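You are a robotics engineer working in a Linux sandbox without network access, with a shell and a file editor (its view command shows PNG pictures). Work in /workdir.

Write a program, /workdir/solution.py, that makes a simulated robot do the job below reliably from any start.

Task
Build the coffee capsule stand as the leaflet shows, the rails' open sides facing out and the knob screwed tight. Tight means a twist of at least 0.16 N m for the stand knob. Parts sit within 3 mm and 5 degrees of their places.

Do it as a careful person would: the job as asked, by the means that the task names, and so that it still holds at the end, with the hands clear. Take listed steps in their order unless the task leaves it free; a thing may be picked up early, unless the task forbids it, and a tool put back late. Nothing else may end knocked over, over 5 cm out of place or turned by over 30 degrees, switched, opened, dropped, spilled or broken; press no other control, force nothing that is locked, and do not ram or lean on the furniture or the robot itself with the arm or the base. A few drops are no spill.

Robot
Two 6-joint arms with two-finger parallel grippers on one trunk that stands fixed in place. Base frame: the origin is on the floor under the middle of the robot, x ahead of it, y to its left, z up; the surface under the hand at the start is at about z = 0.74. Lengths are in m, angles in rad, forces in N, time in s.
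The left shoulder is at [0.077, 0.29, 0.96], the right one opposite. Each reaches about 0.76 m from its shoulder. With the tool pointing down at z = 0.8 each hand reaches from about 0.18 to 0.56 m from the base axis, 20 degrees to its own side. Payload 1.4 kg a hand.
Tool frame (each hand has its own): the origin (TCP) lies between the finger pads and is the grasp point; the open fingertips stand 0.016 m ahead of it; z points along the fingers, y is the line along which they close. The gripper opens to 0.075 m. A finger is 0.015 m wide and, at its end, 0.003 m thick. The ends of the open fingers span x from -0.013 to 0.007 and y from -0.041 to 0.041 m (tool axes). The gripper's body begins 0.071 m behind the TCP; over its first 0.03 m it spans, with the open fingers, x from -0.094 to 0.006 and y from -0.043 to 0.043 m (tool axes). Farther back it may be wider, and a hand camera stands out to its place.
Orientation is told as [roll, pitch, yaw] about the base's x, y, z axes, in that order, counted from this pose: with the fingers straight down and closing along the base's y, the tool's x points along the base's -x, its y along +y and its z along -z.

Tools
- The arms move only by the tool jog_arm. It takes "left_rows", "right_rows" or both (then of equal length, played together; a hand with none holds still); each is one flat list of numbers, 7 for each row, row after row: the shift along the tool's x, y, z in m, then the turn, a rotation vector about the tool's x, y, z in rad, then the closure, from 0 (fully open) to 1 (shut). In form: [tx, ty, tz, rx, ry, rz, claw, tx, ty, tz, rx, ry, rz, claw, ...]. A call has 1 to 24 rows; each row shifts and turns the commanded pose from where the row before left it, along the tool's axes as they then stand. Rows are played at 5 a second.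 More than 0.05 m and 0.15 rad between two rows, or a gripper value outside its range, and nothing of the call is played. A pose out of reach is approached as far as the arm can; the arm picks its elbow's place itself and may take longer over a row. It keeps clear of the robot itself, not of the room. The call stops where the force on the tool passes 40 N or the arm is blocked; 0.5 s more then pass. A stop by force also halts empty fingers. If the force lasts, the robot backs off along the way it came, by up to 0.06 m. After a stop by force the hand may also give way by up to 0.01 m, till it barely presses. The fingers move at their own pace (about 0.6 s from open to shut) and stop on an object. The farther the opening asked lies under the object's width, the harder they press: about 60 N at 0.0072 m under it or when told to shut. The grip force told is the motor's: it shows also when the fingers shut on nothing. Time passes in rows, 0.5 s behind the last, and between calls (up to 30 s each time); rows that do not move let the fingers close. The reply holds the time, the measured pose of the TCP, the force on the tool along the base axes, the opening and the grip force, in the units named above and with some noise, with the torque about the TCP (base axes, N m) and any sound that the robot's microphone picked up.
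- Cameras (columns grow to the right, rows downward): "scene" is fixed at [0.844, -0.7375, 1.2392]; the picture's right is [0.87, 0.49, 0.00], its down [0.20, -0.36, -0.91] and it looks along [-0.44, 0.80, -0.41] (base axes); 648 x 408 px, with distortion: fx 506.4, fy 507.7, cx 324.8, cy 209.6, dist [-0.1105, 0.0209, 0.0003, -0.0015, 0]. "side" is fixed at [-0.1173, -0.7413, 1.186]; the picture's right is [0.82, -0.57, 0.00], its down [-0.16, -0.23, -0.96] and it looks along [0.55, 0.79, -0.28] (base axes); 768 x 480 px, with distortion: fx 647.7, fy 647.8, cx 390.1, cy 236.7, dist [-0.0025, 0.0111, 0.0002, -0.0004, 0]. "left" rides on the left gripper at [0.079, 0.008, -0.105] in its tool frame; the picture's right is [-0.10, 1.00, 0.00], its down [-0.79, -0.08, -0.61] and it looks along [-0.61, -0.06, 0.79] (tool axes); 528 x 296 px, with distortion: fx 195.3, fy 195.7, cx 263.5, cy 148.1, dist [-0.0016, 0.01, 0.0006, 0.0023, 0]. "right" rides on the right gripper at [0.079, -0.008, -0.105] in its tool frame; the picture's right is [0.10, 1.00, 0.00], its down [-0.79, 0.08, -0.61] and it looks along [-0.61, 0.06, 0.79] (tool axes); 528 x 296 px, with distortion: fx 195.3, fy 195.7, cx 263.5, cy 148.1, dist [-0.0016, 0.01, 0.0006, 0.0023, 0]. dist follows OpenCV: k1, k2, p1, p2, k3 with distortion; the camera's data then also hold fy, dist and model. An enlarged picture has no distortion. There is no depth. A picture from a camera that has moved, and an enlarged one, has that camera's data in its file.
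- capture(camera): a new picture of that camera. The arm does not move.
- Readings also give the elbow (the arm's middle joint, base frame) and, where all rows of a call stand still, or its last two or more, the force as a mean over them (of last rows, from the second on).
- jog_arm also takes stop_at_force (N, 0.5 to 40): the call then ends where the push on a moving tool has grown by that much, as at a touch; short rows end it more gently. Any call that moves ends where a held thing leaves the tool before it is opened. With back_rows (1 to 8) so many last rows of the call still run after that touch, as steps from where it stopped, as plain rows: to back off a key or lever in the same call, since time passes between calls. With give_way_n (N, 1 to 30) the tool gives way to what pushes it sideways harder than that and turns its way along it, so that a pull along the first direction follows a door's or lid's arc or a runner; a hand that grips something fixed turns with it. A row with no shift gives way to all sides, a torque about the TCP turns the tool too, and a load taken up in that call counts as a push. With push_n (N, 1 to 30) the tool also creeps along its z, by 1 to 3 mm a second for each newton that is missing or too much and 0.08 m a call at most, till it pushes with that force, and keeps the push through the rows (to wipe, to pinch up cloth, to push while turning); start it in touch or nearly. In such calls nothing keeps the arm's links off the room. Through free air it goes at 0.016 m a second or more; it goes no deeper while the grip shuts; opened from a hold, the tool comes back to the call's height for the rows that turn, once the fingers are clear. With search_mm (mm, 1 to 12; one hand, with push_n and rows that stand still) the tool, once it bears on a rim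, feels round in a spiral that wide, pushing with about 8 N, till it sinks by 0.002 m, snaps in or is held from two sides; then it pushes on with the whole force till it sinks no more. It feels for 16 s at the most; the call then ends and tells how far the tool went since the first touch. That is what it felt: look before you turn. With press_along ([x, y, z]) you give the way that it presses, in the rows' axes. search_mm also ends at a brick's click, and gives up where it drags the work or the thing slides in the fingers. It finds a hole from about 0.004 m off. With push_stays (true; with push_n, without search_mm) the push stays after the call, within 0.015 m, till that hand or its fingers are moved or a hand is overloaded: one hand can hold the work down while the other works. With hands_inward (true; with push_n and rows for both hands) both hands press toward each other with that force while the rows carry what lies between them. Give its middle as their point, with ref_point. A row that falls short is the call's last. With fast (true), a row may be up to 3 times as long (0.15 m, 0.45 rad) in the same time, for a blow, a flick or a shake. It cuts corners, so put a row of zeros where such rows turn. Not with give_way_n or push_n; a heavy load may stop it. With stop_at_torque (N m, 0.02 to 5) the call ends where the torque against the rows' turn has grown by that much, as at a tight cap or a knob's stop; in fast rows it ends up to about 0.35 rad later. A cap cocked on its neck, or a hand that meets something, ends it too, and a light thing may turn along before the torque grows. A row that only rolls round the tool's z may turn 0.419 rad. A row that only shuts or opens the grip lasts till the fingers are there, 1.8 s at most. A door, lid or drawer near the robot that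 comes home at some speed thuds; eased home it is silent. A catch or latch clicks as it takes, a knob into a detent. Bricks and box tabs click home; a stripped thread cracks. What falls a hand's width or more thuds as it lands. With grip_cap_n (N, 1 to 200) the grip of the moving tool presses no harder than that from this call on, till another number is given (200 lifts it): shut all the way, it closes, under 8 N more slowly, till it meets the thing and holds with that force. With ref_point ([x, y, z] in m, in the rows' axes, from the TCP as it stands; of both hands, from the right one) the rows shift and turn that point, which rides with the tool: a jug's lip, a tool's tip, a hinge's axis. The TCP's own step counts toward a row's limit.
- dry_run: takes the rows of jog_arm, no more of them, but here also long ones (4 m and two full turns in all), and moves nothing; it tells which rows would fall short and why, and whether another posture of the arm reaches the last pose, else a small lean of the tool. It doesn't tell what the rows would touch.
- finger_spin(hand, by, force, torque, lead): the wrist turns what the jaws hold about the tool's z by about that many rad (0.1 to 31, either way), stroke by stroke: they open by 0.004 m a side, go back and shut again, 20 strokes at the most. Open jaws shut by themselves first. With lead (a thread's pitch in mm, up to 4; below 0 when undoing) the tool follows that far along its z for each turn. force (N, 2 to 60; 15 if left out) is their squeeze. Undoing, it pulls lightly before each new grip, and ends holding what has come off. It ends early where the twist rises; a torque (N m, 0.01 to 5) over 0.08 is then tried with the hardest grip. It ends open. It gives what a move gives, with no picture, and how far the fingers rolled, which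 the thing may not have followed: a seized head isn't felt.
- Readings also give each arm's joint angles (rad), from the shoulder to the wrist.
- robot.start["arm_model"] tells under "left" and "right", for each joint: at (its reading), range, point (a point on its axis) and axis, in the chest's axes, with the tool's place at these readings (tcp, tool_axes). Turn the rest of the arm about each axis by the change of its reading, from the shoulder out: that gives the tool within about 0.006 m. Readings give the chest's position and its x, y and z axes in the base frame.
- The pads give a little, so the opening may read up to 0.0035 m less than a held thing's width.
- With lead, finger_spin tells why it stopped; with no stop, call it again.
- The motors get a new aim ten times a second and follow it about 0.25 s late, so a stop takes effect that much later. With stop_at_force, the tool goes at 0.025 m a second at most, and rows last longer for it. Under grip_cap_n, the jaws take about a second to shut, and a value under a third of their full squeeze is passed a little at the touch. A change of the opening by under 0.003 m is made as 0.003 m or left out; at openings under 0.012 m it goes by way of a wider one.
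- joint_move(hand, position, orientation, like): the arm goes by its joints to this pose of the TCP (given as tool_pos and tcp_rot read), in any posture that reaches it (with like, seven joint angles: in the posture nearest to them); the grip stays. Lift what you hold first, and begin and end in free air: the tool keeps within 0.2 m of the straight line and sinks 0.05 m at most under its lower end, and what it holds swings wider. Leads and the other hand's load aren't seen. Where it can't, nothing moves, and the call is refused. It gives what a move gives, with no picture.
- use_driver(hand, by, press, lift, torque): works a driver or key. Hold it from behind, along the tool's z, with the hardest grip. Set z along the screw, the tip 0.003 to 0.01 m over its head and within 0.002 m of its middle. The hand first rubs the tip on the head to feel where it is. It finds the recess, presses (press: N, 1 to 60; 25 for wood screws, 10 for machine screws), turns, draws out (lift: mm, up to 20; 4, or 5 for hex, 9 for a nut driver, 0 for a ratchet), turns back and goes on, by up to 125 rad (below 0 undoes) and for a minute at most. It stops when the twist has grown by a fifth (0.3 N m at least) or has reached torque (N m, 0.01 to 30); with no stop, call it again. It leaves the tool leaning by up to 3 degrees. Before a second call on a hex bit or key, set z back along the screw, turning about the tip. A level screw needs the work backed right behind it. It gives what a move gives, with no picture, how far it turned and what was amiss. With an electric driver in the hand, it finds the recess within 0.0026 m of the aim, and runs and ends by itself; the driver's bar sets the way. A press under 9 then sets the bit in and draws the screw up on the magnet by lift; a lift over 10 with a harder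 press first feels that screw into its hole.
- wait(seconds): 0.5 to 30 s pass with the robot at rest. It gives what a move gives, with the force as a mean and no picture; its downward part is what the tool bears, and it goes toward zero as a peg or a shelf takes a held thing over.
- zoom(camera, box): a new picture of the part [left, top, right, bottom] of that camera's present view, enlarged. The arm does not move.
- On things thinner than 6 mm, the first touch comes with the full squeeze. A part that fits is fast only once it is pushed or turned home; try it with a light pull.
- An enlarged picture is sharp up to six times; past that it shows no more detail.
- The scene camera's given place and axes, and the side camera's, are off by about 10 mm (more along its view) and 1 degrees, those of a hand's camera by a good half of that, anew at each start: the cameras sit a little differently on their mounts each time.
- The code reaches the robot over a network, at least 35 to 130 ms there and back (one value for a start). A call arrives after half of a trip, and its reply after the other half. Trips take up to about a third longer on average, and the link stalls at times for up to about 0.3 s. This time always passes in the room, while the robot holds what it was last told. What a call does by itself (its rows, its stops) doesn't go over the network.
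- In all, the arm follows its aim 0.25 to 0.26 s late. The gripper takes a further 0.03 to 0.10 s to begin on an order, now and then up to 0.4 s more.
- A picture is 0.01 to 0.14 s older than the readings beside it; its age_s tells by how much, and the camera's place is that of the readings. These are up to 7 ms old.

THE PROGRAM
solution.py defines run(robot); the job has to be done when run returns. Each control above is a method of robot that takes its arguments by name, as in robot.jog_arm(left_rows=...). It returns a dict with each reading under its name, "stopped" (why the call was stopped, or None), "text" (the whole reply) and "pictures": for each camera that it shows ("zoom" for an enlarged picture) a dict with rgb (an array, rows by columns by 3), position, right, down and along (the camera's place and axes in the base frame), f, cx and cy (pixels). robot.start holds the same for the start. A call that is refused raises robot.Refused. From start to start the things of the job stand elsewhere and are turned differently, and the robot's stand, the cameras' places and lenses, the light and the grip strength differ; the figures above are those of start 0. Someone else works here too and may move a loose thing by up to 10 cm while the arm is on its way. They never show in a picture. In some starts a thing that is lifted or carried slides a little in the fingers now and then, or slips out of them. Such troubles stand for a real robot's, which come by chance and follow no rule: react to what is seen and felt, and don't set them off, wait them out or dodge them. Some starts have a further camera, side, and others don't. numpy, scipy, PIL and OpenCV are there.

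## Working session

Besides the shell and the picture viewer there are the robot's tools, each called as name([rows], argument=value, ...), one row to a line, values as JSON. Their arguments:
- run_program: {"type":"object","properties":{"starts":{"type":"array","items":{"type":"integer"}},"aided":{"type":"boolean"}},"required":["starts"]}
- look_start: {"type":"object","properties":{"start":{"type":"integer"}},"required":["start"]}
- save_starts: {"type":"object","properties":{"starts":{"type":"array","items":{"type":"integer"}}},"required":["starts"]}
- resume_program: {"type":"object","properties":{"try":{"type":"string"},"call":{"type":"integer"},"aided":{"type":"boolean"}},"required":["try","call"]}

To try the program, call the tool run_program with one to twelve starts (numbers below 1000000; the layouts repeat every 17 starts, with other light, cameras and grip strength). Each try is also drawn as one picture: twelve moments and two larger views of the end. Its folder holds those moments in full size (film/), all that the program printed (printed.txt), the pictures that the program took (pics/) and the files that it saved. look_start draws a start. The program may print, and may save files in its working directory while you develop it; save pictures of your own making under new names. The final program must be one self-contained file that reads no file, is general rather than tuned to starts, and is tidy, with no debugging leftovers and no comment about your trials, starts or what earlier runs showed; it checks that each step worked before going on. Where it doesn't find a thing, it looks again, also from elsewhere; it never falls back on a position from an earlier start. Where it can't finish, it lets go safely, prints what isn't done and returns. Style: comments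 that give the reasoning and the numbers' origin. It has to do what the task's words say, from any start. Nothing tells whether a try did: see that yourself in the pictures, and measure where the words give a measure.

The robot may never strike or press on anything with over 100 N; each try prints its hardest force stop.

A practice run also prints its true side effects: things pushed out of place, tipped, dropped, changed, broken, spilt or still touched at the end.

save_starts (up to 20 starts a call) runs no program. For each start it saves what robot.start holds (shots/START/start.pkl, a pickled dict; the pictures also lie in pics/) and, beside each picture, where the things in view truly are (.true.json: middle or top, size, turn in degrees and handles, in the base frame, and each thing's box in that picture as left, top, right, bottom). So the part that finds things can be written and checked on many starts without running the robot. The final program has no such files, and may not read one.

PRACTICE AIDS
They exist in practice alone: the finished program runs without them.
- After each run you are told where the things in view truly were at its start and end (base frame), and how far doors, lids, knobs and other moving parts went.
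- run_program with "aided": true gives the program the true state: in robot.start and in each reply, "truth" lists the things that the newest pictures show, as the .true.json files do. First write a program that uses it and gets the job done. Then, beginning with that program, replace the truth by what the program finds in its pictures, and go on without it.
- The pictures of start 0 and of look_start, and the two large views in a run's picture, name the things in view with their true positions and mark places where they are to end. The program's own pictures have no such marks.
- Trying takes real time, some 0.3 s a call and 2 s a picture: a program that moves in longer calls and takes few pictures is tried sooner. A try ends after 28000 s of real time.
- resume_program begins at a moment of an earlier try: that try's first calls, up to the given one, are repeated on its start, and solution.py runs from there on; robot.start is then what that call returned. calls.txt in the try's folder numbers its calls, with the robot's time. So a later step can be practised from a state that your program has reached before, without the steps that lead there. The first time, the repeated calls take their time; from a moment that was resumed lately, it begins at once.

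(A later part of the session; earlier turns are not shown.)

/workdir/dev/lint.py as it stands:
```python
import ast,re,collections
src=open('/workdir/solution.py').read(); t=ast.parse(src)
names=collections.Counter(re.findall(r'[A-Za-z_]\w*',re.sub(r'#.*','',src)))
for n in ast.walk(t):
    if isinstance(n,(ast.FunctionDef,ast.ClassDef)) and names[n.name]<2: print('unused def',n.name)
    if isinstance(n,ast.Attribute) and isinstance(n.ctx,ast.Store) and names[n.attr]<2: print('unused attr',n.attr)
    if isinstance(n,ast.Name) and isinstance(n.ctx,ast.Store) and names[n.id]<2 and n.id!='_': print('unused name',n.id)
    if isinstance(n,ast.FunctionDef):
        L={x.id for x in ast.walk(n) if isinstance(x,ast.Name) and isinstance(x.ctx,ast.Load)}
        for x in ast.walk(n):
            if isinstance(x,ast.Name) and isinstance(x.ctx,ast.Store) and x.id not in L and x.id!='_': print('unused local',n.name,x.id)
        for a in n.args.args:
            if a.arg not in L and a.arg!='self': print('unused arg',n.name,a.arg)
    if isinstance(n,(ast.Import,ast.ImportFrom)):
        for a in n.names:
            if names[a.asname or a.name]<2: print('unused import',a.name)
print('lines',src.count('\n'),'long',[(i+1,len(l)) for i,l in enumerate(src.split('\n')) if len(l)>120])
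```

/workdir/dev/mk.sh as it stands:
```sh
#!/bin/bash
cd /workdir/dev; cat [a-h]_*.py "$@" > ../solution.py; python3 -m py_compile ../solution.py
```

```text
truly, at the end (base frame, m): thrust bearing middle [0.462, 0.0, 0.772], turned 80.0 degrees; black stand disc middle [0.461, 0.001, 0.789], turned -10.0 degrees; capsule rail middle [0.502, -0.006, 0.845], turned 80.0 degrees; capsule rail middle [0.42, 0.008, 0.845], turned -101.0 degrees; capsule rail middle [0.454, -0.04, 0.845], turned -10.0 degrees; capsule rail middle [0.469, 0.042, 0.845], turned 170.0 degrees; cream stand disc middle [0.462, 0.001, 0.915], turned -100.0 degrees; stand knob middle [0.461, 0.0, 0.94], turned 100.0 degrees; letter box door of flat 8 middle [0.292, -0.596, 1.007], turned to 0.0 degrees (shut 0.0, open 88.0); letter flap of flat 8 middle [0.292, -0.596, 1.04], turned to -0.0 degrees (shut 0.0, open 80.0); letter box lock of flat 8 middle [0.192, -0.61, 0.99], turned to 0.0 degrees (shut 0.0, open 90.0); letter box door of flat 6 middle [0.292, -0.596, 1.132], turned to 0.0 degrees (shut 0.0, open 88.0); letter flap of flat 6 middle [0.292, -0.596, 1.165], turned to -0.0 degrees (shut 0.0, open 80.0); letter box lock of flat 7 middle [0.462, -0.61, 0.99], turned to 0.0 degrees (shut 0.0, open 90.0); letter box lock of flat 6 middle [0.192, -0.61, 1.115], turned to 0.0 degrees (shut 0.0, open 90.0); letter box lock of flat 5 middle [0.462, -0.61, 1.115], turned to 0.0 degrees (shut 0.0, open 90.0)
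truly, parts that move: letter box door of flat 8 turns from 0 (shut) to 88 (open) degrees: 0 at the start, 0 to 0 on the way, 0 at the end; letter flap of flat 8 turns from 0 (shut) to 80 (open) degrees: -0 at the start, -0 to -0 on the way, -0 at the end; letter box door of flat 6 turns from 0 (shut) to 88 (open) degrees: 0 at the start, 0 to 0 on the way, 0 at the end; letter box lock of flat 8 turns from 0 (shut) to 90 (open) degrees: 0 at the start, 0 to 0 on the way, 0 at the end; letter flap of flat 6 turns from 0 (shut) to 80 (open) degrees: -0 at the start, -0 to -0 on the way, -0 at the end; letter box lock of flat 6 turns from 0 (shut) to 90 (open) degrees: 0 at the start, 0 to 0 on the way, 0 at the end; letter box lock of flat 7 turns from 0 (shut) to 90 (open) degrees: 0 at the start, 0 to 0 on the way, 0 at the end; letter box lock of flat 5 turns from 0 (shut) to 90 (open) degrees: 0 at the start, 0 to 0 on the way, 0 at the end

start 305: the program ran to its end; ended at 798 s after 688 calls; force stops 0; side effects: none; picture: runs/039_start305/film.png
truly, at the start (base frame, m): thrust bearing middle [0.483, -0.167, 0.756], turned 165.0 degrees; black stand disc middle [0.347, 0.203, 0.764], turned 88.0 degrees; capsule rail middle [0.528, -0.22, 0.821], turned -90.0 degrees; capsule rail middle [0.528, -0.32, 0.821], turned -90.0 degrees; capsule rail middle [0.428, -0.22, 0.821], turned -90.0 degrees; capsule rail middle [0.428, -0.32, 0.821], turned -90.0 degrees; cream stand disc middle [0.348, 0.031, 0.764], turned 8.0 degrees; stand knob middle [0.399, -0.127, 0.763], turned -141.0 degrees; green work board middle [0.48, -0.05, 0.752], turned -90.0 degrees; capsule stand foot middle [0.51, -0.05, 0.845], turned -90.0 degrees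; letter box door of flat 8 middle [0.342, -0.646, 1.007], turned to 0.0 degrees (shut 0.0, open 88.0); letter box door of flat 6 middle [0.342, -0.646, 1.132], turned to 0.0 degrees (shut 0.0, open 88.0)
truly, at the end (base frame, m): thrust bearing middle [0.51, -0.049, 0.772], turned -174.0 degrees; black stand disc middle [0.51, -0.049, 0.789], turned 165.0 degrees; capsule rail middle [0.522, -0.009, 0.845], turned 163.0 degrees; capsule rail middle [0.5, -0.09, 0.845], turned -15.0 degrees; capsule rail middle [0.55, -0.061, 0.845], turned 74.0 degrees; capsule rail middle [0.47, -0.038, 0.845], turned -107.0 degrees; cream stand disc middle [0.51, -0.049, 0.915], turned -16.0 degrees; stand knob middle [0.51, -0.05, 0.94], turned -127.0 degrees; letter box door of flat 8 middle [0.342, -0.646, 1.007], turned to 0.0 degrees (shut 0.0, open 88.0); letter flap of flat 8 middle [0.342, -0.646, 1.04], turned to -0.0 degrees (shut 0.0, open 80.0); letter box door of flat 6 middle [0.342, -0.646, 1.132], turned to 0.0 degrees (shut 0.0, open 88.0); letter box lock of flat 7 middle [0.512, -0.66, 0.99], turned to 0.0 degrees (shut 0.0, open 90.0); letter box door of flat 7 middle [0.612, -0.646, 1.007], turned to 0.0 degrees (shut 0.0, open 88.0); letter flap of flat 7 middle [0.612, -0.646, 1.04], turned to -0.0 degrees (shut 0.0, open 80.0); letter box door of flat 5 middle [0.612, -0.646, 1.132], turned to 0.0 degrees (shut 0.0, open 88.0)
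truly, parts that move: letter box door of flat 8 turns from 0 (shut) to 88 (open) degrees: 0 at the start, 0 to 0 on the way, 0 at the end; letter box door of flat 6 turns from 0 (shut) to 88 (open) degrees: 0 at the start, 0 to 0 on the way, 0 at the end; letter flap of flat 8 turns from 0 (shut) to 80 (open) degrees: -0 at the start, -0 to -0 on the way, -0 at the end; letter box lock of flat 8 turns from 0 (shut) to 90 (open) degrees: 0 at the start, 0 to 0 on the way, 0 at the end; letter box lock of flat 6 turns from 0 (shut) to 90 (open) degrees: 0 at the start, 0 to 0 on the way, 0 at the end; letter box door of flat 7 turns from 0 (shut) to 88 (open) degrees: 0 at the start, 0 to 0 on the way, 0 at the end; letter flap of flat 6 turns from 0 (shut) to 80 (open) degrees: -0 at the start, -0 to -0 on the way, -0 at the end; letter box lock of flat 7 turns from 0 (shut) to 90 (open) degrees: 0 at the start, 0 to 0 on the way, 0 at the end

start 306: the program ran to its end; ended at 818 s after 704 calls; force stops 0; side effects: none; picture: runs/039_start306/film.png
truly, at the start (base frame, m): thrust bearing middle [0.356, 0.107, 0.756], turned -151.0 degrees; black stand disc middle [0.329, 0.349, 0.764], turned 13.0 degrees; capsule rail middle [0.478, -0.17, 0.821], turned -90.0 degrees; capsule rail middle [0.478, -0.27, 0.821], turned -90.0 degrees; capsule rail middle [0.378, -0.17, 0.821], turned -90.0 degrees; capsule rail middle [0.378, -0.27, 0.821], turned -90.0 degrees; cream stand disc middle [0.51, 0.168, 0.764], turned 46.0 degrees; stand knob middle [0.31, -0.046, 0.763], turned -175.0 degrees; green work board middle [0.43, 0.0, 0.752], turned -90.0 degrees; capsule stand foot middle [0.46, 0.0, 0.845], turned -90.0 degrees; capsule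 stand leaflet middle [0.73, -0.064, 0.873], turned -85.0 degrees
truly, at the end (base frame, m): thrust bearing middle [0.461, 0.0, 0.772], turned -162.0 degrees; black stand disc middle [0.46, 0.001, 0.789], turned 81.0 degrees; capsule rail middle [0.467, 0.042, 0.845], turned 169.0 degrees; capsule rail middle [0.453, -0.04, 0.845], turned -9.0 degrees; capsule rail middle [0.502, -0.006, 0.845], turned 79.0 degrees; capsule rail middle [0.419, 0.008, 0.845], turned -101.0 degrees; cream stand disc middle [0.46, 0.001, 0.915], turned -9.0 degrees; stand knob middle [0.46, 0.001, 0.94], turned -142.0 degrees; letter box door of flat 8 middle [0.292, -0.596, 1.007], turned to 0.0 degrees (shut 0.0, open 88.0); letter flap of flat 8 middle [0.292, -0.596, 1.04], turned to -0.0 degrees (shut 0.0, open 80.0); letter box door of flat 6 middle [0.292, -0.596, 1.132], turned to 0.0 degrees (shut 0.0, open 88.0); letter box lock of flat 8 middle [0.192, -0.61, 0.99], turned to 0.0 degrees (shut 0.0, open 90.0); letter flap of flat 6 middle [0.292, -0.596, 1.165], turned to -0.0 degrees (shut 0.0, open 80.0); letter box lock of flat 7 middle [0.462, -0.61, 0.99], turned to 0.0 degrees (shut 0.0, open 90.0); letter box lock of flat 6 middle [0.192, -0.61, 1.115], turned to 0.0 degrees (shut 0.0, open 90.0); letter box lock of flat 5 middle [0.462, -0.61, 1.115], turned to 0.0 degrees (shut 0.0, open 90.0)
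truly, parts that move: letter box door of flat 8 turns from 0 (shut) to 88 (open) degrees: 0 at the start, 0 to 0 on the way, 0 at the end; letter flap of flat 8 turns from 0 (shut) to 80 (open) degrees: -0 at the start, -0 to -0 on the way, -0 at the end; letter box door of flat 6 turns from 0 (shut) to 88 (open) degrees: 0 at the start, 0 to 0 on the way, 0 at the end; letter box lock of flat 8 turns from 0 (shut) to 90 (open) degrees: 0 at the start, 0 to 0 on the way, 0 at the end; letter flap of flat 6 turns from 0 (shut) to 80 (open) degrees: -0 at the start, -0 to -0 on the way, -0 at the end; letter box lock of flat 6 turns from 0 (shut) to 90 (open) degrees: 0 at the start, 0 to 0 on the way, 0 at the end; letter box lock of flat 7 turns from 0 (shut) to 90 (open) degrees: 0 at the start, 0 to 0 on the way, 0 at the end; letter box lock of flat 5 turns from 0 (shut) to 90 (open) degrees: 0 at the start, 0 to 0 on the way, 0 at the end

start 307: the program ran to its end; ended at 867 s after 684 calls; force stops 0; side effects: none; picture: runs/039_start307/film.png
truly, at the start (base frame, m): thrust bearing middle [0.355, 0.085, 0.756], turned 68.0 degrees; black stand disc middle [0.241, 0.007, 0.764], turned -177.0 degrees; capsule rail middle [0.428, -0.22, 0.821], turned -90.0 degrees; capsule rail middle [0.428, -0.32, 0.821], turned -90.0 degrees; capsule rail middle [0.328, -0.22, 0.821], turned -90.0 degrees; capsule rail middle [0.328, -0.32, 0.821], turned -90.0 degrees; cream stand disc middle [0.519, 0.2, 0.764], turned 68.0 degrees; stand knob middle [0.277, -0.123, 0.763], turned -122.0 degrees; capsule stand foot middle [0.41, -0.05, 0.845], turned -90.0 degrees; green work board middle [0.38, -0.05, 0.752], turned -90.0 degrees
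truly, at the end (base frame, m): thrust bearing middle [0.411, -0.05, 0.772], turned 52.0 degrees; black stand disc middle [0.411, -0.05, 0.789], turned -99.0 degrees; capsule rail middle [0.417, -0.008, 0.845], turned 169.0 degrees; capsule rail middle [0.405, -0.091, 0.845], turned -9.0 degrees; capsule rail middle [0.452, -0.056, 0.845], turned 80.0 degrees; capsule rail middle [0.37, -0.043, 0.845], turned -100.0 degrees; cream stand disc middle [0.411, -0.05, 0.915], turned -9.0 degrees; stand knob middle [0.411, -0.05, 0.94], turned -144.0 degrees; letter box door of flat 8 middle [0.242, -0.646, 1.007], turned to 0.0 degrees (shut 0.0, open 88.0); letter flap of flat 8 middle [0.242, -0.646, 1.04], turned to -0.0 degrees (shut 0.0, open 80.0); letter box lock of flat 7 middle [0.412, -0.66, 0.99], turned to 0.0 degrees (shut 0.0, open 90.0); letter box door of flat 6 middle [0.242, -0.646, 1.132], turned to 0.0 degrees (shut 0.0, open 88.0); letter box lock of flat 5 middle [0.412, -0.66, 1.115], turned to 0.0 degrees (shut 0.0, open 90.0); letter flap of flat 6 middle [0.242, -0.646, 1.165], turned to -0.0 degrees (shut 0.0, open 80.0); letter box lock of flat 8 middle [0.142, -0.66, 0.99], turned to 0.0 degrees (shut 0.0, open 90.0); letter box door of flat 7 middle [0.512, -0.646, 1.007], turned to 0.0 degrees (shut 0.0, open 88.0)
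truly, parts that move: letter box door of flat 8 turns from 0 (shut) to 88 (open) degrees: 0 at the start, 0 to 0 on the way, 0 at the end; letter flap of flat 8 turns from 0 (shut) to 80 (open) degrees: -0 at the start, -0 to -0 on the way, -0 at the end; letter box door of flat 6 turns from 0 (shut) to 88 (open) degrees: 0 at the start, 0 to 0 on the way, 0 at the end; letter flap of flat 6 turns from 0 (shut) to 80 (open) degrees: -0 at the start, -0 to -0 on the way, -0 at the end; letter box lock of flat 7 turns from 0 (shut) to 90 (open) degrees: 0 at the start, 0 to 0 on the way, 0 at the end; letter box lock of flat 8 turns from 0 (shut) to 90 (open) degrees: 0 at the start, 0 to 0 on the way, 0 at the end; letter box lock of flat 5 turns from 0 (shut) to 90 (open) degrees: 0 at the start, 0 to 0 on the way, 0 at the end; letter box door of flat 7 turns from 0 (shut) to 88 (open) degrees: 0 at the start, 0 to 0 on the way, 0 at the end

start 308: the program ran to its end; ended at 816 s after 694 calls; force stops 0; side effects: none; picture: runs/039_start308/film.png
truly, at the start (base frame, m): thrust bearing middle [0.34, -0.196, 0.756], turned 88.0 degrees; black stand disc middle [0.351, 0.08, 0.764], turned 125.0 degrees; capsule rail middle [0.528, -0.17, 0.821], turned -90.0 degrees; capsule rail middle [0.528, -0.27, 0.821], turned -90.0 degrees; capsule rail middle [0.428, -0.17, 0.821], turned -90.0 degrees; capsule rail middle [0.428, -0.27, 0.821], turned -90.0 degrees; cream stand disc middle [0.516, 0.296, 0.764], turned 145.0 degrees; stand knob middle [0.407, -0.069, 0.763], turned 50.0 degrees; letter box lock of flat 8 middle [0.242, -0.61, 0.99], turned to 0.0 degrees (shut 0.0, open 90.0); letter box door of flat 8 middle [0.342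, -0.596, 1.007], turned to 0.0 degrees (shut 0.0, open 88.0); letter flap of flat 8 middle [0.342, -0.596, 1.04], turned to -0.0 degrees (shut 0.0, open 80.0); letter box lock of flat 6 middle [0.242, -0.61, 1.115], turned to 0.0 degrees (shut 0.0, open 90.0); letter box door of flat 6 middle [0.342, -0.596, 1.132], turned to 0.0 degrees (shut 0.0, open 88.0); letter flap of flat 6 middle [0.342, -0.596, 1.165], turned to -0.0 degrees (shut 0.0, open 80.0); letter box lock of flat 7 middle [0.512, -0.61, 0.99], turned to 0.0 degrees (shut 0.0, open 90.0); green work board middle [0.48, 0.0, 0.752], turned -90.0 degrees
truly, at the end (base frame, m): thrust bearing middle [0.512, 0.001, 0.772], turned 124.0 degrees; black stand disc middle [0.511, 0.001, 0.789], turned -102.0 degrees; capsule rail middle [0.52, 0.041, 0.845], turned 167.0 degrees; capsule rail middle [0.502, -0.04, 0.845], turned -12.0 degrees; capsule rail middle [0.552, -0.009, 0.845], turned 77.0 degrees; capsule rail middle [0.471, 0.01, 0.845], turned -104.0 degrees; cream stand disc middle [0.511, 0.0, 0.915], turned 78.0 degrees; stand knob middle [0.511, 0.001, 0.94], turned 53.0 degrees; letter box door of flat 8 middle [0.342, -0.596, 1.007], turned to 0.0 degrees (shut 0.0, open 88.0); letter flap of flat 8 middle [0.342, -0.596, 1.04], turned to -0.0 degrees (shut 0.0, open 80.0); letter box lock of flat 8 middle [0.242, -0.61, 0.99], turned to 0.0 degrees (shut 0.0, open 90.0); letter box door of flat 6 middle [0.342, -0.596, 1.132], turned to 0.0 degrees (shut 0.0, open 88.0); letter box lock of flat 6 middle [0.242, -0.61, 1.115], turned to 0.0 degrees (shut 0.0, open 90.0); letter flap of flat 6 middle [0.342, -0.596, 1.165], turned to -0.0 degrees (shut 0.0, open 80.0); letter box lock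 of flat 7 middle [0.512, -0.61, 0.99], turned to 0.0 degrees (shut 0.0, open 90.0); letter box lock of flat 5 middle [0.512, -0.61, 1.115], turned to 0.0 degrees (shut 0.0, open 90.0)
truly, parts that move: letter box lock of flat 8 turns from 0 (shut) to 90 (open) degrees: 0 at the start, 0 to 0 on the way, 0 at the end; letter box door of flat 8 turns from 0 (shut) to 88 (open) degrees: 0 at the start, 0 to 0 on the way, 0 at the end; letter flap of flat 8 turns from 0 (shut) to 80 (open) degrees: -0 at the start, -0 to -0 on the way, -0 at the end; letter box lock of flat 6 turns from 0 (shut) to 90 (open) degrees: 0 at the start, 0 to 0 on the way, 0 at the end; letter box door of flat 6 turns from 0 (shut) to 88 (open) degrees: 0 at the start, 0 to 0 on the way, 0 at the end; letter flap of flat 6 turns from 0 (shut) to 80 (open) degrees: -0 at the start, -0 to -0 on the way, -0 at the end; letter box lock of flat 7 turns from 0 (shut) to 90 (open) degrees: 0 at the start, 0 to 0 on the way, 0 at the end; letter box lock of flat 5 turns from 0 (shut) to 90 (open) degrees: 0 at the start, 0 to 0 on the way, 0 at the end

start 309: the program ran to its end; ended at 785 s after 646 calls; force stops 0; side effects: none; picture: runs/039_start309/film.png
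truly, at the start (base frame, m): thrust bearing middle [0.293, 0.039, 0.756], turned 18.0 degrees; black stand disc middle [0.312, 0.236, 0.764], turned -122.0 degrees; capsule rail middle [0.478, -0.17, 0.821], turned -90.0 degrees; capsule rail middle [0.478, -0.27, 0.821], turned -90.0 degrees; capsule rail middle [0.378, -0.17, 0.821], turned -90.0 degrees; capsule rail middle [0.378, -0.27, 0.821], turned -90.0 degrees; cream stand disc middle [0.579, 0.186, 0.764], turned -132.0 degrees; stand knob middle [0.368, -0.019, 0.763], turned 144.0 degrees; capsule stand foot middle [0.46, 0.0, 0.845], turned -90.0 degrees; green work board middle [0.43, 0.0, 0.752], turned -90.0 degrees; letter box door of flat 8 middle [0.292, -0.596, 1.007], turned to 0.0 degrees (shut 0.0, open 88.0); letter flap of flat 8 middle [0.292, -0.596, 1.04], turned to -0.0 degrees (shut 0.0, open 80.0); letter box door of flat 6 middle [0.292, -0.596, 1.132], turned to 0.0 degrees (shut 0.0, open 88.0); letter box lock of flat 7 middle [0.462, -0.61, 0.99], turned to 0.0 degrees (shut 0.0, open 90.0); letter flap of flat 6 middle [0.292, -0.596, 1.165], turned to -0.0 degrees (shut 0.0, open 80.0)
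truly, at the end (base frame, m): thrust bearing middle [0.46, 0.0, 0.772], turned -29.0 degrees; black stand disc middle [0.46, 0.0, 0.789], turned -8.0 degrees; capsule rail middle [0.466, 0.041, 0.845], turned 171.0 degrees; capsule rail middle [0.455, -0.042, 0.845], turned -8.0 degrees; capsule rail middle [0.501, -0.006, 0.845], turned 82.0 degrees; capsule rail middle [0.418, 0.006, 0.845], turned -99.0 degrees; cream stand disc middle [0.46, 0.0, 0.915], turned 172.0 degrees; stand knob middle [0.46, 0.0, 0.94], turned 150.0 degrees; letter box door of flat 8 middle [0.292, -0.596, 1.007], turned to 0.0 degrees (shut 0.0, open 88.0); letter flap of flat 8 middle [0.292, -0.596, 1.04], turned to -0.0 degrees (shut 0.0, open 80.0); letter box door of flat 6 middle [0.292, -0.596, 1.132], turned to 0.0 degrees (shut 0.0, open 88.0); letter flap of flat 6 middle [0.292, -0.596, 1.165], turned to -0.0 degrees (shut 0.0, open 80.0); letter box lock of flat 6 middle [0.192, -0.61, 1.115], turned to 0.0 degrees (shut 0.0, open 90.0); letter box lock of flat 7 middle [0.462, -0.61, 0.99], turned to 0.0 degrees (shut 0.0, open 90.0); letter box door of flat 7 middle [0.562, -0.596, 1.007], turned to 0.0 degrees (shut 0.0, open 88.0); letter flap of flat 7 middle [0.562, -0.596, 1.04], turned to -0.0 degrees (shut 0.0, open 80.0)
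truly, parts that move: letter box door of flat 8 turns from 0 (shut) to 88 (open) degrees: 0 at the start, 0 to 0 on the way, 0 at the end; letter flap of flat 8 turns from 0 (shut) to 80 (open) degrees: -0 at the start, -0 to -0 on the way, -0 at the end; letter box door of flat 6 turns from 0 (shut) to 88 (open) degrees: 0 at the start, 0 to 0 on the way, 0 at the end; letter box lock of flat 7 turns from 0 (shut) to 90 (open) degrees: 0 at the start, 0 to 0 on the way, 0 at the end; letter flap of flat 6 turns from 0 (shut) to 80 (open) degrees: -0 at the start, -0 to -0 on the way, -0 at the end; letter box lock of flat 6 turns from 0 (shut) to 90 (open) degrees: 0 at the start, 0 to 0 on the way, 0 at the end; letter box lock of flat 8 turns from 0 (shut) to 90 (open) degrees: 0 at the start, 0 to 0 on the way, 0 at the end; letter box door of flat 7 turns from 0 (shut) to 88 (open) degrees: 0 at the start, 0 to 0 on the way, 0 at the end

start 310: the program ran to its end; ended at 881 s after 716 calls; force stops 0; side effects: none; picture: runs/039_start310/film.png
truly, at the start (base frame, m): thrust bearing middle [0.323, 0.048, 0.756], turned 29.0 degrees; black stand disc middle [0.335, 0.201, 0.764], turned 138.0 degrees; capsule rail middle [0.478, -0.27, 0.821], turned -90.0 degrees; capsule rail middle [0.478, -0.37, 0.821], turned -90.0 degrees; capsule rail middle [0.378, -0.27, 0.821], turned -90.0 degrees; capsule rail middle [0.378, -0.37, 0.821], turned -90.0 degrees; cream stand disc middle [0.511, 0.121, 0.764], turned 81.0 degrees; stand knob middle [0.345, -0.044, 0.763], turned 159.0 degrees; letter box door of flat 8 middle [0.292, -0.696, 1.007], turned to 0.0 degrees (shut 0.0, open 88.0); letter box lock of flat 8 middle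 [0.192, -0.71, 0.99], turned to 0.0 degrees (shut 0.0, open 90.0); letter flap of flat 8 middle [0.292, -0.696, 1.04], turned to -0.0 degrees (shut 0.0, open 80.0); green work board middle [0.43, -0.1, 0.752], turned -90.0 degrees; capsule stand foot middle [0.46, -0.1, 0.845], turned -90.0 degrees; letter box door of flat 7 middle [0.562, -0.696, 1.007], turned to 0.0 degrees (shut 0.0, open 88.0); letter flap of flat 7 middle [0.562, -0.696, 1.04], turned to -0.0 degrees (shut 0.0, open 80.0)
truly, at the end (base frame, m): thrust bearing middle [0.46, -0.1, 0.772], turned 5.0 degrees; black stand disc middle [0.46, -0.1, 0.789], turned -109.0 degrees; capsule rail middle [0.473, -0.06, 0.845], turned 160.0 degrees; capsule rail middle [0.447, -0.139, 0.845], turned -19.0 degrees; capsule rail middle [0.499, -0.113, 0.845], turned 71.0 degrees; capsule rail middle [0.42, -0.086, 0.845], turned -110.0 degrees; cream stand disc middle [0.46, -0.1, 0.915], turned 71.0 degrees; stand knob middle [0.46, -0.1, 0.94], turned 159.0 degrees; letter box door of flat 8 middle [0.292, -0.696, 1.007], turned to 0.0 degrees (shut 0.0, open 88.0); letter box lock of flat 7 middle [0.462, -0.71, 0.99], turned to 0.0 degrees (shut 0.0, open 90.0); letter box door of flat 7 middle [0.562, -0.696, 1.007], turned to 0.0 degrees (shut 0.0, open 88.0); letter flap of flat 7 middle [0.562, -0.696, 1.04], turned to -0.0 degrees (shut 0.0, open 80.0); letter box door of flat 5 middle [0.562, -0.696, 1.132], turned to 0.0 degrees (shut 0.0, open 88.0); green work board middle [0.43, -0.1, 0.752], turned -90.0 degrees; capsule stand foot middle [0.46, -0.1, 0.845], turned -91.0 degrees
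truly, parts that move: letter box door of flat 8 turns from 0 (shut) to 88 (open) degrees: 0 at the start, 0 to 0 on the way, 0 at the end; letter box lock of flat 8 turns from 0 (shut) to 90 (open) degrees: 0 at the start, 0 to 0 on the way, 0 at the end; letter flap of flat 8 turns from 0 (shut) to 80 (open) degrees: -0 at the start, -0 to -0 on the way, -0 at the end; letter box door of flat 7 turns from 0 (shut) to 88 (open) degrees: 0 at the start, 0 to 0 on the way, 0 at the end; letter flap of flat 7 turns from 0 (shut) to 80 (open) degrees: -0 at the start, -0 to -0 on the way, -0 at the end; letter box door of flat 5 turns from 0 (shut) to 88 (open) degrees: 0 at the start, 0 to 0 on the way, 0 at the end; letter box door of flat 6 turns from 0 (shut) to 88 (open) degrees: 0 at the start, 0 to 0 on the way, 0 at the end; letter box lock of flat 5 turns from 0 (shut) to 90 (open) degrees: 0 at the start, 0 to 0 on the way, 0 at the end

start 311: the program ran to its end; ended at 1099 s after 880 calls; force stops 0; side effects: none; picture: runs/039_start311/film.png
truly, at the start (base frame, m): thrust bearing middle [0.265, 0.11, 0.754], turned 53.0 degrees; black stand disc middle [0.355, 0.326, 0.764], turned -123.0 degrees; capsule rail middle [0.478, -0.17, 0.821], turned -90.0 degrees; capsule rail middle [0.478, -0.27, 0.821], turned -90.0 degrees; capsule rail middle [0.378, -0.17, 0.821], turned -90.0 degrees; capsule rail middle [0.378, -0.27, 0.821], turned -90.0 degrees; cream stand disc middle [0.563, 0.188, 0.764], turned -116.0 degrees; stand knob middle [0.351, 0.084, 0.763], turned -80.0 degrees; green work board middle [0.43, 0.0, 0.752], turned -90.0 degrees; capsule stand foot middle [0.46, 0.0, 0.845], turned -90.0 degrees
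truly, at the end (base frame, m): thrust bearing middle [0.46, 0.0, 0.772], turned -8.0 degrees; black stand disc middle [0.46, 0.0, 0.789], turned -8.0 degrees; capsule rail middle [0.466, 0.041, 0.845], turned 171.0 degrees; capsule rail middle [0.455, -0.041, 0.845], turned 172.0 degrees; capsule rail middle [0.501, -0.006, 0.845], turned 82.0 degrees; capsule rail middle [0.419, 0.006, 0.845], turned -99.0 degrees; cream stand disc middle [0.46, 0.0, 0.915], turned -98.0 degrees; stand knob middle [0.46, 0.0, 0.94], turned -61.0 degrees; letter box door of flat 8 middle [0.292, -0.596, 1.007], turned to 0.0 degrees (shut 0.0, open 88.0); letter flap of flat 8 middle [0.292, -0.596, 1.04], turned to -0.0 degrees (shut 0.0, open 80.0); letter box lock of flat 8 middle [0.192, -0.61, 0.99], turned to 0.0 degrees (shut 0.0, open 90.0); letter box door of flat 6 middle [0.292, -0.596, 1.132], turned to 0.0 degrees (shut 0.0, open 88.0); letter flap of flat 6 middle [0.292, -0.596, 1.165], turned to -0.0 degrees (shut 0.0, open 80.0); letter box lock of flat 6 middle [0.192, -0.61, 1.115], turned to 0.0 degrees (shut 0.0, open 90.0); letter box lock of flat 7 middle [0.462, -0.61, 0.99], turned to 0.0 degrees (shut 0.0, open 90.0); letter box door of flat 7 middle [0.562, -0.596, 1.007], turned to 0.0 degrees (shut 0.0, open 88.0)
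truly, parts that move: letter box door of flat 8 turns from 0 (shut) to 88 (open) degrees: 0 at the start, 0 to 0 on the way, 0 at the end; letter flap of flat 8 turns from 0 (shut) to 80 (open) degrees: -0 at the start, -0 to -0 on the way, -0 at the end; letter box door of flat 6 turns from 0 (shut) to 88 (open) degrees: 0 at the start, 0 to 0 on the way, 0 at the end; letter box lock of flat 8 turns from 0 (shut) to 90 (open) degrees: 0 at the start, 0 to 0 on the way, 0 at the end; letter flap of flat 6 turns from 0 (shut) to 80 (open) degrees: -0 at the start, -0 to -0 on the way, -0 at the end; letter box lock of flat 6 turns from 0 (shut) to 90 (open) degrees: 0 at the start, 0 to 0 on the way, 0 at the end; letter box lock of flat 7 turns from 0 (shut) to 90 (open) degrees: 0 at the start, 0 to 0 on the way, 0 at the end; letter box door of flat 7 turns from 0 (shut) to 88 (open) degrees: 0 at the start, 0 to 0 on the way, 0 at the end

start 312: the program ran to its end; ended at 759 s after 638 calls; force stops 0; side effects: none; picture: runs/039_start312/film.png
truly, at the start (base frame, m): thrust bearing middle [0.569, -0.179, 0.756], turned -73.0 degrees; black stand disc middle [0.322, 0.065, 0.764], turned 83.0 degrees; capsule rail middle [0.478, -0.27, 0.821], turned -90.0 degrees; capsule rail middle [0.478, -0.37, 0.821], turned -90.0 degrees; capsule rail middle [0.378, -0.27, 0.821], turned -90.0 degrees; capsule rail middle [0.378, -0.37, 0.821], turned -90.0 degrees; cream stand disc middle [0.531, 0.141, 0.764], turned 16.0 degrees; stand knob middle [0.346, -0.106, 0.763], turned 158.0 degrees; capsule stand foot middle [0.46, -0.1, 0.845], turned -90.0 degrees; green work board middle [0.43, -0.1, 0.752], turned -90.0 degrees
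truly, at the end (base frame, m): thrust bearing middle [0.461, -0.1, 0.772], turned -47.0 degrees; black stand disc middle [0.461, -0.099, 0.789], turned 161.0 degrees; capsule rail middle [0.474, -0.06, 0.845], turned 160.0 degrees; capsule rail middle [0.447, -0.138, 0.845], turned -19.0 degrees; capsule rail middle [0.5, -0.113, 0.845], turned 71.0 degrees; capsule rail middle [0.421, -0.085, 0.845], turned -111.0 degrees; cream stand disc middle [0.461, -0.099, 0.915], turned -19.0 degrees; stand knob middle [0.461, -0.1, 0.94], turned 129.0 degrees; letter box door of flat 8 middle [0.292, -0.696, 1.007], turned to 0.0 degrees (shut 0.0, open 88.0); letter box door of flat 6 middle [0.292, -0.696, 1.132], turned to 0.0 degrees (shut 0.0, open 88.0); letter box lock of flat 7 middle [0.462, -0.71, 0.99], turned to 0.0 degrees (shut 0.0, open 90.0); letter box door of flat 7 middle [0.562, -0.696, 1.007], turned to 0.0 degrees (shut 0.0, open 88.0); letter flap of flat 7 middle [0.562, -0.696, 1.04], turned to -0.0 degrees (shut 0.0, open 80.0); letter box door of flat 5 middle [0.562, -0.696, 1.132], turned to 0.0 degrees (shut 0.0, open 88.0); green work board middle [0.43, -0.1, 0.752], turned -90.0 degrees; capsule stand foot middle [0.461, -0.1, 0.845], turned -91.0 degrees
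truly, parts that move: letter box door of flat 8 turns from 0 (shut) to 88 (open) degrees: 0 at the start, 0 to 0 on the way, 0 at the end; letter flap of flat 8 turns from 0 (shut) to 80 (open) degrees: -0 at the start, -0 to -0 on the way, -0 at the end; letter box door of flat 6 turns from 0 (shut) to 88 (open) degrees: 0 at the start, 0 to 0 on the way, 0 at the end; letter box door of flat 7 turns from 0 (shut) to 88 (open) degrees: 0 at the start, 0 to 0 on the way, 0 at the end; letter flap of flat 7 turns from 0 (shut) to 80 (open) degrees: -0 at the start, -0 to -0 on the way, -0 at the end; letter box door of flat 5 turns from 0 (shut) to 88 (open) degrees: 0 at the start, 0 to 0 on the way, 0 at the end; letter flap of flat 5 turns from 0 (shut) to 80 (open) degrees: -0 at the start, -0 to -0 on the way, -0 at the end; letter box lock of flat 8 turns from 0 (shut) to 90 (open) degrees: 0 at the start, 0 to 0 on the way, 0 at the end
```

```bash
cd /workdir; ls runs | tail -30; ./lg4 039 2>&1 | cut -c1-220 | head -120
```

```text
035_start11
035_start14
035_start3
035_start5
035_start6
035_start7
035_start9
036_start1
036_start12
036_start15
036_start16
036_start4
036_start8
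037_start1
037_start12
037_start15
037_start8
038_start12
039_start301
039_start302
039_start303
039_start304
039_start305
039_start306
039_start307
039_start308
039_start309
039_start310
039_start311
039_start312
== 039_start301
The stand is built; the knob took 0.30 N m.
== 039_start302
The stand is built; the knob took 0.30 N m.
== 039_start303
The stand is built; the knob took 0.31 N m.
== 039_start304
[94] TROUBLE the left arm stopped: stopped in row 4 (left hand): the held thing left the tool play<move<rise<lift<carry<mount
[105] search black disc [338.3 312.1 752.2] tilt 0.2 yaw 14 (5s)
[176] TROUBLE the right arm stopped: stopped in row 5 (right hand): the held thing left the tool play<move<go<travel<carry<mount
[181] TROUBLE the black disc is not where it should be sight<sight_stand<inspect<recover<build
[192] search rail [412.3 -79.2 780.4] tilt 68.4 yaw 64 (31s)
[219] put_aside . 
[235] search rail [311.5 -66.5 756. ] tilt 90.0 yaw 26 (25s)
[452] put_aside . (3s)
The stand is built; the knob took 0.30 N m.
== 039_start305
[429] TROUBLE the knob is not where it should be sight<grasp<mount
[444] search knob [398.5 -51.1 752.1] tilt 0.3 yaw 1 (4s)
The stand is built; the knob took 0.29 N m.
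== 039_start306
The stand is built; the knob took 0.28 N m.
== 039_start307
The stand is built; the knob took 0.29 N m.
== 039_start308
The stand is built; the knob took 0.29 N m.
== 039_start309
The stand is built; the knob took 0.31 N m.
== 039_start310
The stand is built; the knob took 0.31 N m.
== 039_start311
[83] put_aside . 
[85] search bearing [318.8 186.4 753.7] tilt 6.1 yaw 126 
[148] TROUBLE the left arm stopped: stopped in row 4 (left hand): the held thing left the tool play<move<go<travel<carry<mount
[159] search black disc [370.5 281. 752.1] tilt 0.1 yaw 42 (4s)
[370] TROUBLE the right arm stopped: stopped in row 7 (right hand): the held thing left the tool play<move<go<travel<carry<mount
[385] search rail [ 535.2 -160.9 756.2] tilt 89.9 yaw 24 (21s)
[396] TROUBLE the right arm stopped: stopped in row 4 (right hand): the held thing left the tool play<move<rise<lift<put_aside<make_reachable<mount
[412] search rail [ 531.5 -162.6 756.1] tilt 90.1 yaw 19 (20s)
[481] put_aside . (17s)
The stand is built; the knob took 0.29 N m.
== 039_start312
[369] TROUBLE the knob is not where it should be sight<shove<make_reachable<mount
[377] search knob [ 346.4 -115.1 752.1] tilt 0.3 yaw -0 
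The stand is built; the knob took 0.29 N m.
```

```bash
cd /workdir/dev && ./mk.sh && python3 lint.py; wc -l ../solution.py; grep -n "dbg\|open(\|imwrite\|truth" ../solution.py | head
```

```text
lines 2433 long []
2433 ../solution.py
```

run_program(starts=[313,314,315,316,317,318,319,320,321,322,323,324])

```text
start 313: the program ran to its end; ended at 869 s after 693 calls; force stops 0; side effects: none; picture: runs/040_start313/film.png
truly, at the start (base frame, m): thrust bearing middle [0.407, 0.13, 0.756], turned 89.0 degrees; black stand disc middle [0.309, 0.325, 0.764], turned -145.0 degrees; capsule rail middle [0.478, -0.17, 0.821], turned -90.0 degrees; capsule rail middle [0.478, -0.27, 0.821], turned -90.0 degrees; capsule rail middle [0.378, -0.17, 0.821], turned -90.0 degrees; capsule rail middle [0.378, -0.27, 0.821], turned -90.0 degrees; cream stand disc middle [0.536, 0.292, 0.764], turned -160.0 degrees; stand knob middle [0.34, -0.033, 0.763], turned 112.0 degrees; letter box door of flat 8 middle [0.292, -0.596, 1.007], turned to 0.0 degrees (shut 0.0, open 88.0); letter flap of flat 8 middle [0.292, -0.596, 1.04], turned to -0.0 degrees (shut 0.0, open 80.0); letter box lock of flat 7 middle [0.462, -0.61, 0.99], turned to 0.0 degrees (shut 0.0, open 90.0); capsule stand foot middle [0.46, 0.0, 0.845], turned -90.0 degrees; green work board middle [0.43, 0.0, 0.752], turned -90.0 degrees; letter box door of flat 7 middle [0.562, -0.596, 1.007], turned to 0.0 degrees (shut 0.0, open 88.0); letter flap of flat 7 middle [0.562, -0.596, 1.04], turned to -0.0 degrees (shut 0.0, open 80.0); letter box door of flat 5 middle [0.562, -0.596, 1.132], turned to 0.0 degrees (shut 0.0, open 88.0)
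truly, at the end (base frame, m): thrust bearing middle [0.461, 0.001, 0.772], turned 81.0 degrees; black stand disc middle [0.46, 0.0, 0.789], turned -98.0 degrees; capsule rail middle [0.466, 0.042, 0.845], turned 171.0 degrees; capsule rail middle [0.455, -0.041, 0.845], turned -8.0 degrees; capsule rail middle [0.502, -0.005, 0.845], turned 81.0 degrees; capsule rail middle [0.419, 0.006, 0.845], turned -99.0 degrees; cream stand disc middle [0.46, 0.0, 0.915], turned 172.0 degrees; stand knob middle [0.46, 0.0, 0.94], turned 104.0 degrees; letter box door of flat 8 middle [0.292, -0.596, 1.007], turned to 0.0 degrees (shut 0.0, open 88.0); letter flap of flat 8 middle [0.292, -0.596, 1.04], turned to -0.0 degrees (shut 0.0, open 80.0); letter box door of flat 6 middle [0.292, -0.596, 1.132], turned to 0.0 degrees (shut 0.0, open 88.0); letter box lock of flat 7 middle [0.462, -0.61, 0.99], turned to 0.0 degrees (shut 0.0, open 90.0); letter box door of flat 7 middle [0.562, -0.596, 1.007], turned to 0.0 degrees (shut 0.0, open 88.0); letter flap of flat 7 middle [0.562, -0.596, 1.04], turned to -0.0 degrees (shut 0.0, open 80.0); letter box door of flat 5 middle [0.562, -0.596, 1.132], turned to 0.0 degrees (shut 0.0, open 88.0); letter flap of flat 5 middle [0.562, -0.596, 1.165], turned to -0.0 degrees (shut 0.0, open 80.0)
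truly, parts that move: letter box door of flat 8 turns from 0 (shut) to 88 (open) degrees: 0 at the start, 0 to 0 on the way, 0 at the end; letter flap of flat 8 turns from 0 (shut) to 80 (open) degrees: -0 at the start, -0 to -0 on the way, -0 at the end; letter box lock of flat 7 turns from 0 (shut) to 90 (open) degrees: 0 at the start, 0 to 0 on the way, 0 at the end; letter box door of flat 7 turns from 0 (shut) to 88 (open) degrees: 0 at the start, 0 to 0 on the way, 0 at the end; letter flap of flat 7 turns from 0 (shut) to 80 (open) degrees: -0 at the start, -0 to -0 on the way, -0 at the end; letter box door of flat 5 turns from 0 (shut) to 88 (open) degrees: 0 at the start, 0 to 0 on the way, 0 at the end; letter flap of flat 5 turns from 0 (shut) to 80 (open) degrees: -0 at the start, -0 to -0 on the way, -0 at the end; letter box door of flat 6 turns from 0 (shut) to 88 (open) degrees: 0 at the start, 0 to 0 on the way, 0 at the end
The stand is built; the knob took 0.30 N m.

start 314: the program ran to its end; ended at 885 s after 775 calls; force stops 0; side effects: none; picture: runs/040_start314/film.png
truly, at the start (base frame, m): thrust bearing middle [0.327, -0.037, 0.756], turned 162.0 degrees; black stand disc middle [0.426, 0.264, 0.764], turned 10.0 degrees; capsule rail middle [0.528, -0.22, 0.821], turned -90.0 degrees; capsule rail middle [0.528, -0.32, 0.821], turned -90.0 degrees; capsule rail middle [0.428, -0.22, 0.821], turned -90.0 degrees; capsule rail middle [0.428, -0.32, 0.821], turned -90.0 degrees; cream stand disc middle [0.622, 0.115, 0.764], turned 35.0 degrees; stand knob middle [0.372, 0.05, 0.763], turned -14.0 degrees; letter box lock of flat 8 middle [0.242, -0.66, 0.99], turned to 0.0 degrees (shut 0.0, open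 90.0); letter box door of flat 8 middle [0.342, -0.646, 1.007], turned to 0.0 degrees (shut 0.0, open 88.0); letter flap of flat 8 middle [0.342, -0.646, 1.04], turned to -0.0 degrees (shut 0.0, open 80.0); letter box lock of flat 6 middle [0.242, -0.66, 1.115], turned to 0.0 degrees (shut 0.0, open 90.0); letter box door of flat 6 middle [0.342, -0.646, 1.132], turned to 0.0 degrees (shut 0.0, open 88.0); letter flap of flat 6 middle [0.342, -0.646, 1.165], turned to -0.0 degrees (shut 0.0, open 80.0); letter box lock of flat 7 middle [0.512, -0.66, 0.99], turned to 0.0 degrees (shut 0.0, open 90.0); green work board middle [0.48, -0.05, 0.752], turned -90.0 degrees
truly, at the end (base frame, m): thrust bearing middle [0.51, -0.05, 0.772], turned 135.0 degrees; black stand disc middle [0.51, -0.05, 0.789], turned 74.0 degrees; capsule rail middle [0.522, -0.01, 0.845], turned 163.0 degrees; capsule rail middle [0.499, -0.09, 0.845], turned -16.0 degrees; capsule rail middle [0.55, -0.062, 0.845], turned 74.0 degrees; capsule rail middle [0.47, -0.039, 0.845], turned -106.0 degrees; cream stand disc middle [0.51, -0.05, 0.915], turned -16.0 degrees; stand knob middle [0.51, -0.05, 0.94], turned -36.0 degrees; letter box door of flat 8 middle [0.342, -0.646, 1.007], turned to 0.0 degrees (shut 0.0, open 88.0); letter flap of flat 8 middle [0.342, -0.646, 1.04], turned to -0.0 degrees (shut 0.0, open 80.0); letter box lock of flat 8 middle [0.242, -0.66, 0.99], turned to 0.0 degrees (shut 0.0, open 90.0); letter box door of flat 6 middle [0.342, -0.646, 1.132], turned to 0.0 degrees (shut 0.0, open 88.0); letter box lock of flat 6 middle [0.242, -0.66, 1.115], turned to 0.0 degrees (shut 0.0, open 90.0); letter flap of flat 6 middle [0.342, -0.646, 1.165], turned to -0.0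 degrees (shut 0.0, open 80.0); letter box lock of flat 7 middle [0.512, -0.66, 0.99], turned to 0.0 degrees (shut 0.0, open 90.0); letter box lock of flat 5 middle [0.512, -0.66, 1.115], turned to 0.0 degrees (shut 0.0, open 90.0)
truly, parts that move: letter box lock of flat 8 turns from 0 (shut) to 90 (open) degrees: 0 at the start, 0 to 0 on the way, 0 at the end; letter box door of flat 8 turns from 0 (shut) to 88 (open) degrees: 0 at the start, 0 to 0 on the way, 0 at the end; letter flap of flat 8 turns from 0 (shut) to 80 (open) degrees: -0 at the start, -0 to -0 on the way, -0 at the end; letter box lock of flat 6 turns from 0 (shut) to 90 (open) degrees: 0 at the start, 0 to 0 on the way, 0 at the end; letter box door of flat 6 turns from 0 (shut) to 88 (open) degrees: 0 at the start, 0 to 0 on the way, 0 at the end; letter flap of flat 6 turns from 0 (shut) to 80 (open) degrees: -0 at the start, -0 to -0 on the way, -0 at the end; letter box lock of flat 7 turns from 0 (shut) to 90 (open) degrees: 0 at the start, 0 to 0 on the way, 0 at the end; letter box lock of flat 5 turns from 0 (shut) to 90 (open) degrees: 0 at the start, 0 to 0 on the way, 0 at the end
The stand is built; the knob took 0.28 N m.

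start 315: the program ran to its end; ended at 850 s after 675 calls; force stops 0; side effects: none; picture: runs/040_start315/film.png
truly, at the start (base frame, m): thrust bearing middle [0.265, 0.074, 0.754], turned 81.0 degrees; black stand disc middle [0.325, 0.32, 0.764], turned -174.0 degrees; capsule rail middle [0.478, -0.17, 0.821], turned -90.0 degrees; capsule rail middle [0.478, -0.27, 0.821], turned -90.0 degrees; capsule rail middle [0.378, -0.17, 0.821], turned -90.0 degrees; capsule rail middle [0.378, -0.27, 0.821], turned -90.0 degrees; cream stand disc middle [0.521, 0.278, 0.764], turned -156.0 degrees; stand knob middle [0.312, 0.007, 0.763], turned -42.0 degrees; capsule stand foot middle [0.46, 0.0, 0.845], turned -90.0 degrees; green work board middle [0.43, 0.0, 0.752], turned -90.0 degrees
truly, at the end (base frame, m): thrust bearing middle [0.46, 0.0, 0.772], turned 111.0 degrees; black stand disc middle [0.46, 0.0, 0.789], turned -98.0 degrees; capsule rail middle [0.467, 0.041, 0.845], turned 171.0 degrees; capsule rail middle [0.455, -0.041, 0.845], turned -8.0 degrees; capsule rail middle [0.502, -0.006, 0.845], turned 83.0 degrees; capsule rail middle [0.419, 0.006, 0.845], turned -100.0 degrees; cream stand disc middle [0.461, 0.0, 0.915], turned 172.0 degrees; stand knob middle [0.461, 0.0, 0.94], turned -86.0 degrees; letter box door of flat 8 middle [0.292, -0.596, 1.007], turned to 0.0 degrees (shut 0.0, open 88.0); letter flap of flat 8 middle [0.292, -0.596, 1.04], turned to -0.0 degrees (shut 0.0, open 80.0); letter box door of flat 6 middle [0.292, -0.596, 1.132], turned to 0.0 degrees (shut 0.0, open 88.0); letter box lock of flat 7 middle [0.462, -0.61, 0.99], turned to 0.0 degrees (shut 0.0, open 90.0); letter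 box door of flat 7 middle [0.562, -0.596, 1.007], turned to 0.0 degrees (shut 0.0, open 88.0); letter flap of flat 7 middle [0.562, -0.596, 1.04], turned to -0.0 degrees (shut 0.0, open 80.0); letter box door of flat 5 middle [0.562, -0.596, 1.132], turned to 0.0 degrees (shut 0.0, open 88.0)
truly, parts that move: letter box door of flat 8 turns from 0 (shut) to 88 (open) degrees: 0 at the start, 0 to 0 on the way, 0 at the end; letter flap of flat 8 turns from 0 (shut) to 80 (open) degrees: -0 at the start, -0 to -0 on the way, -0 at the end; letter box door of flat 6 turns from 0 (shut) to 88 (open) degrees: 0 at the start, 0 to 0 on the way, 0 at the end; letter box lock of flat 7 turns from 0 (shut) to 90 (open) degrees: 0 at the start, 0 to 0 on the way, 0 at the end; letter box door of flat 7 turns from 0 (shut) to 88 (open) degrees: 0 at the start, 0 to 0 on the way, 0 at the end; letter box lock of flat 8 turns from 0 (shut) to 90 (open) degrees: 0 at the start, 0 to 0 on the way, 0 at the end; letter box lock of flat 6 turns from 0 (shut) to 90 (open) degrees: 0 at the start, 0 to 0 on the way, 0 at the end; letter box lock of flat 5 turns from 0 (shut) to 90 (open) degrees: 0 at the start, 0 to 0 on the way, 0 at the end
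The stand is built; the knob took 0.30 N m.

start 316: the program ran to its end; ended at 865 s after 721 calls; force stops 0; side effects: none; picture: runs/040_start316/film.png
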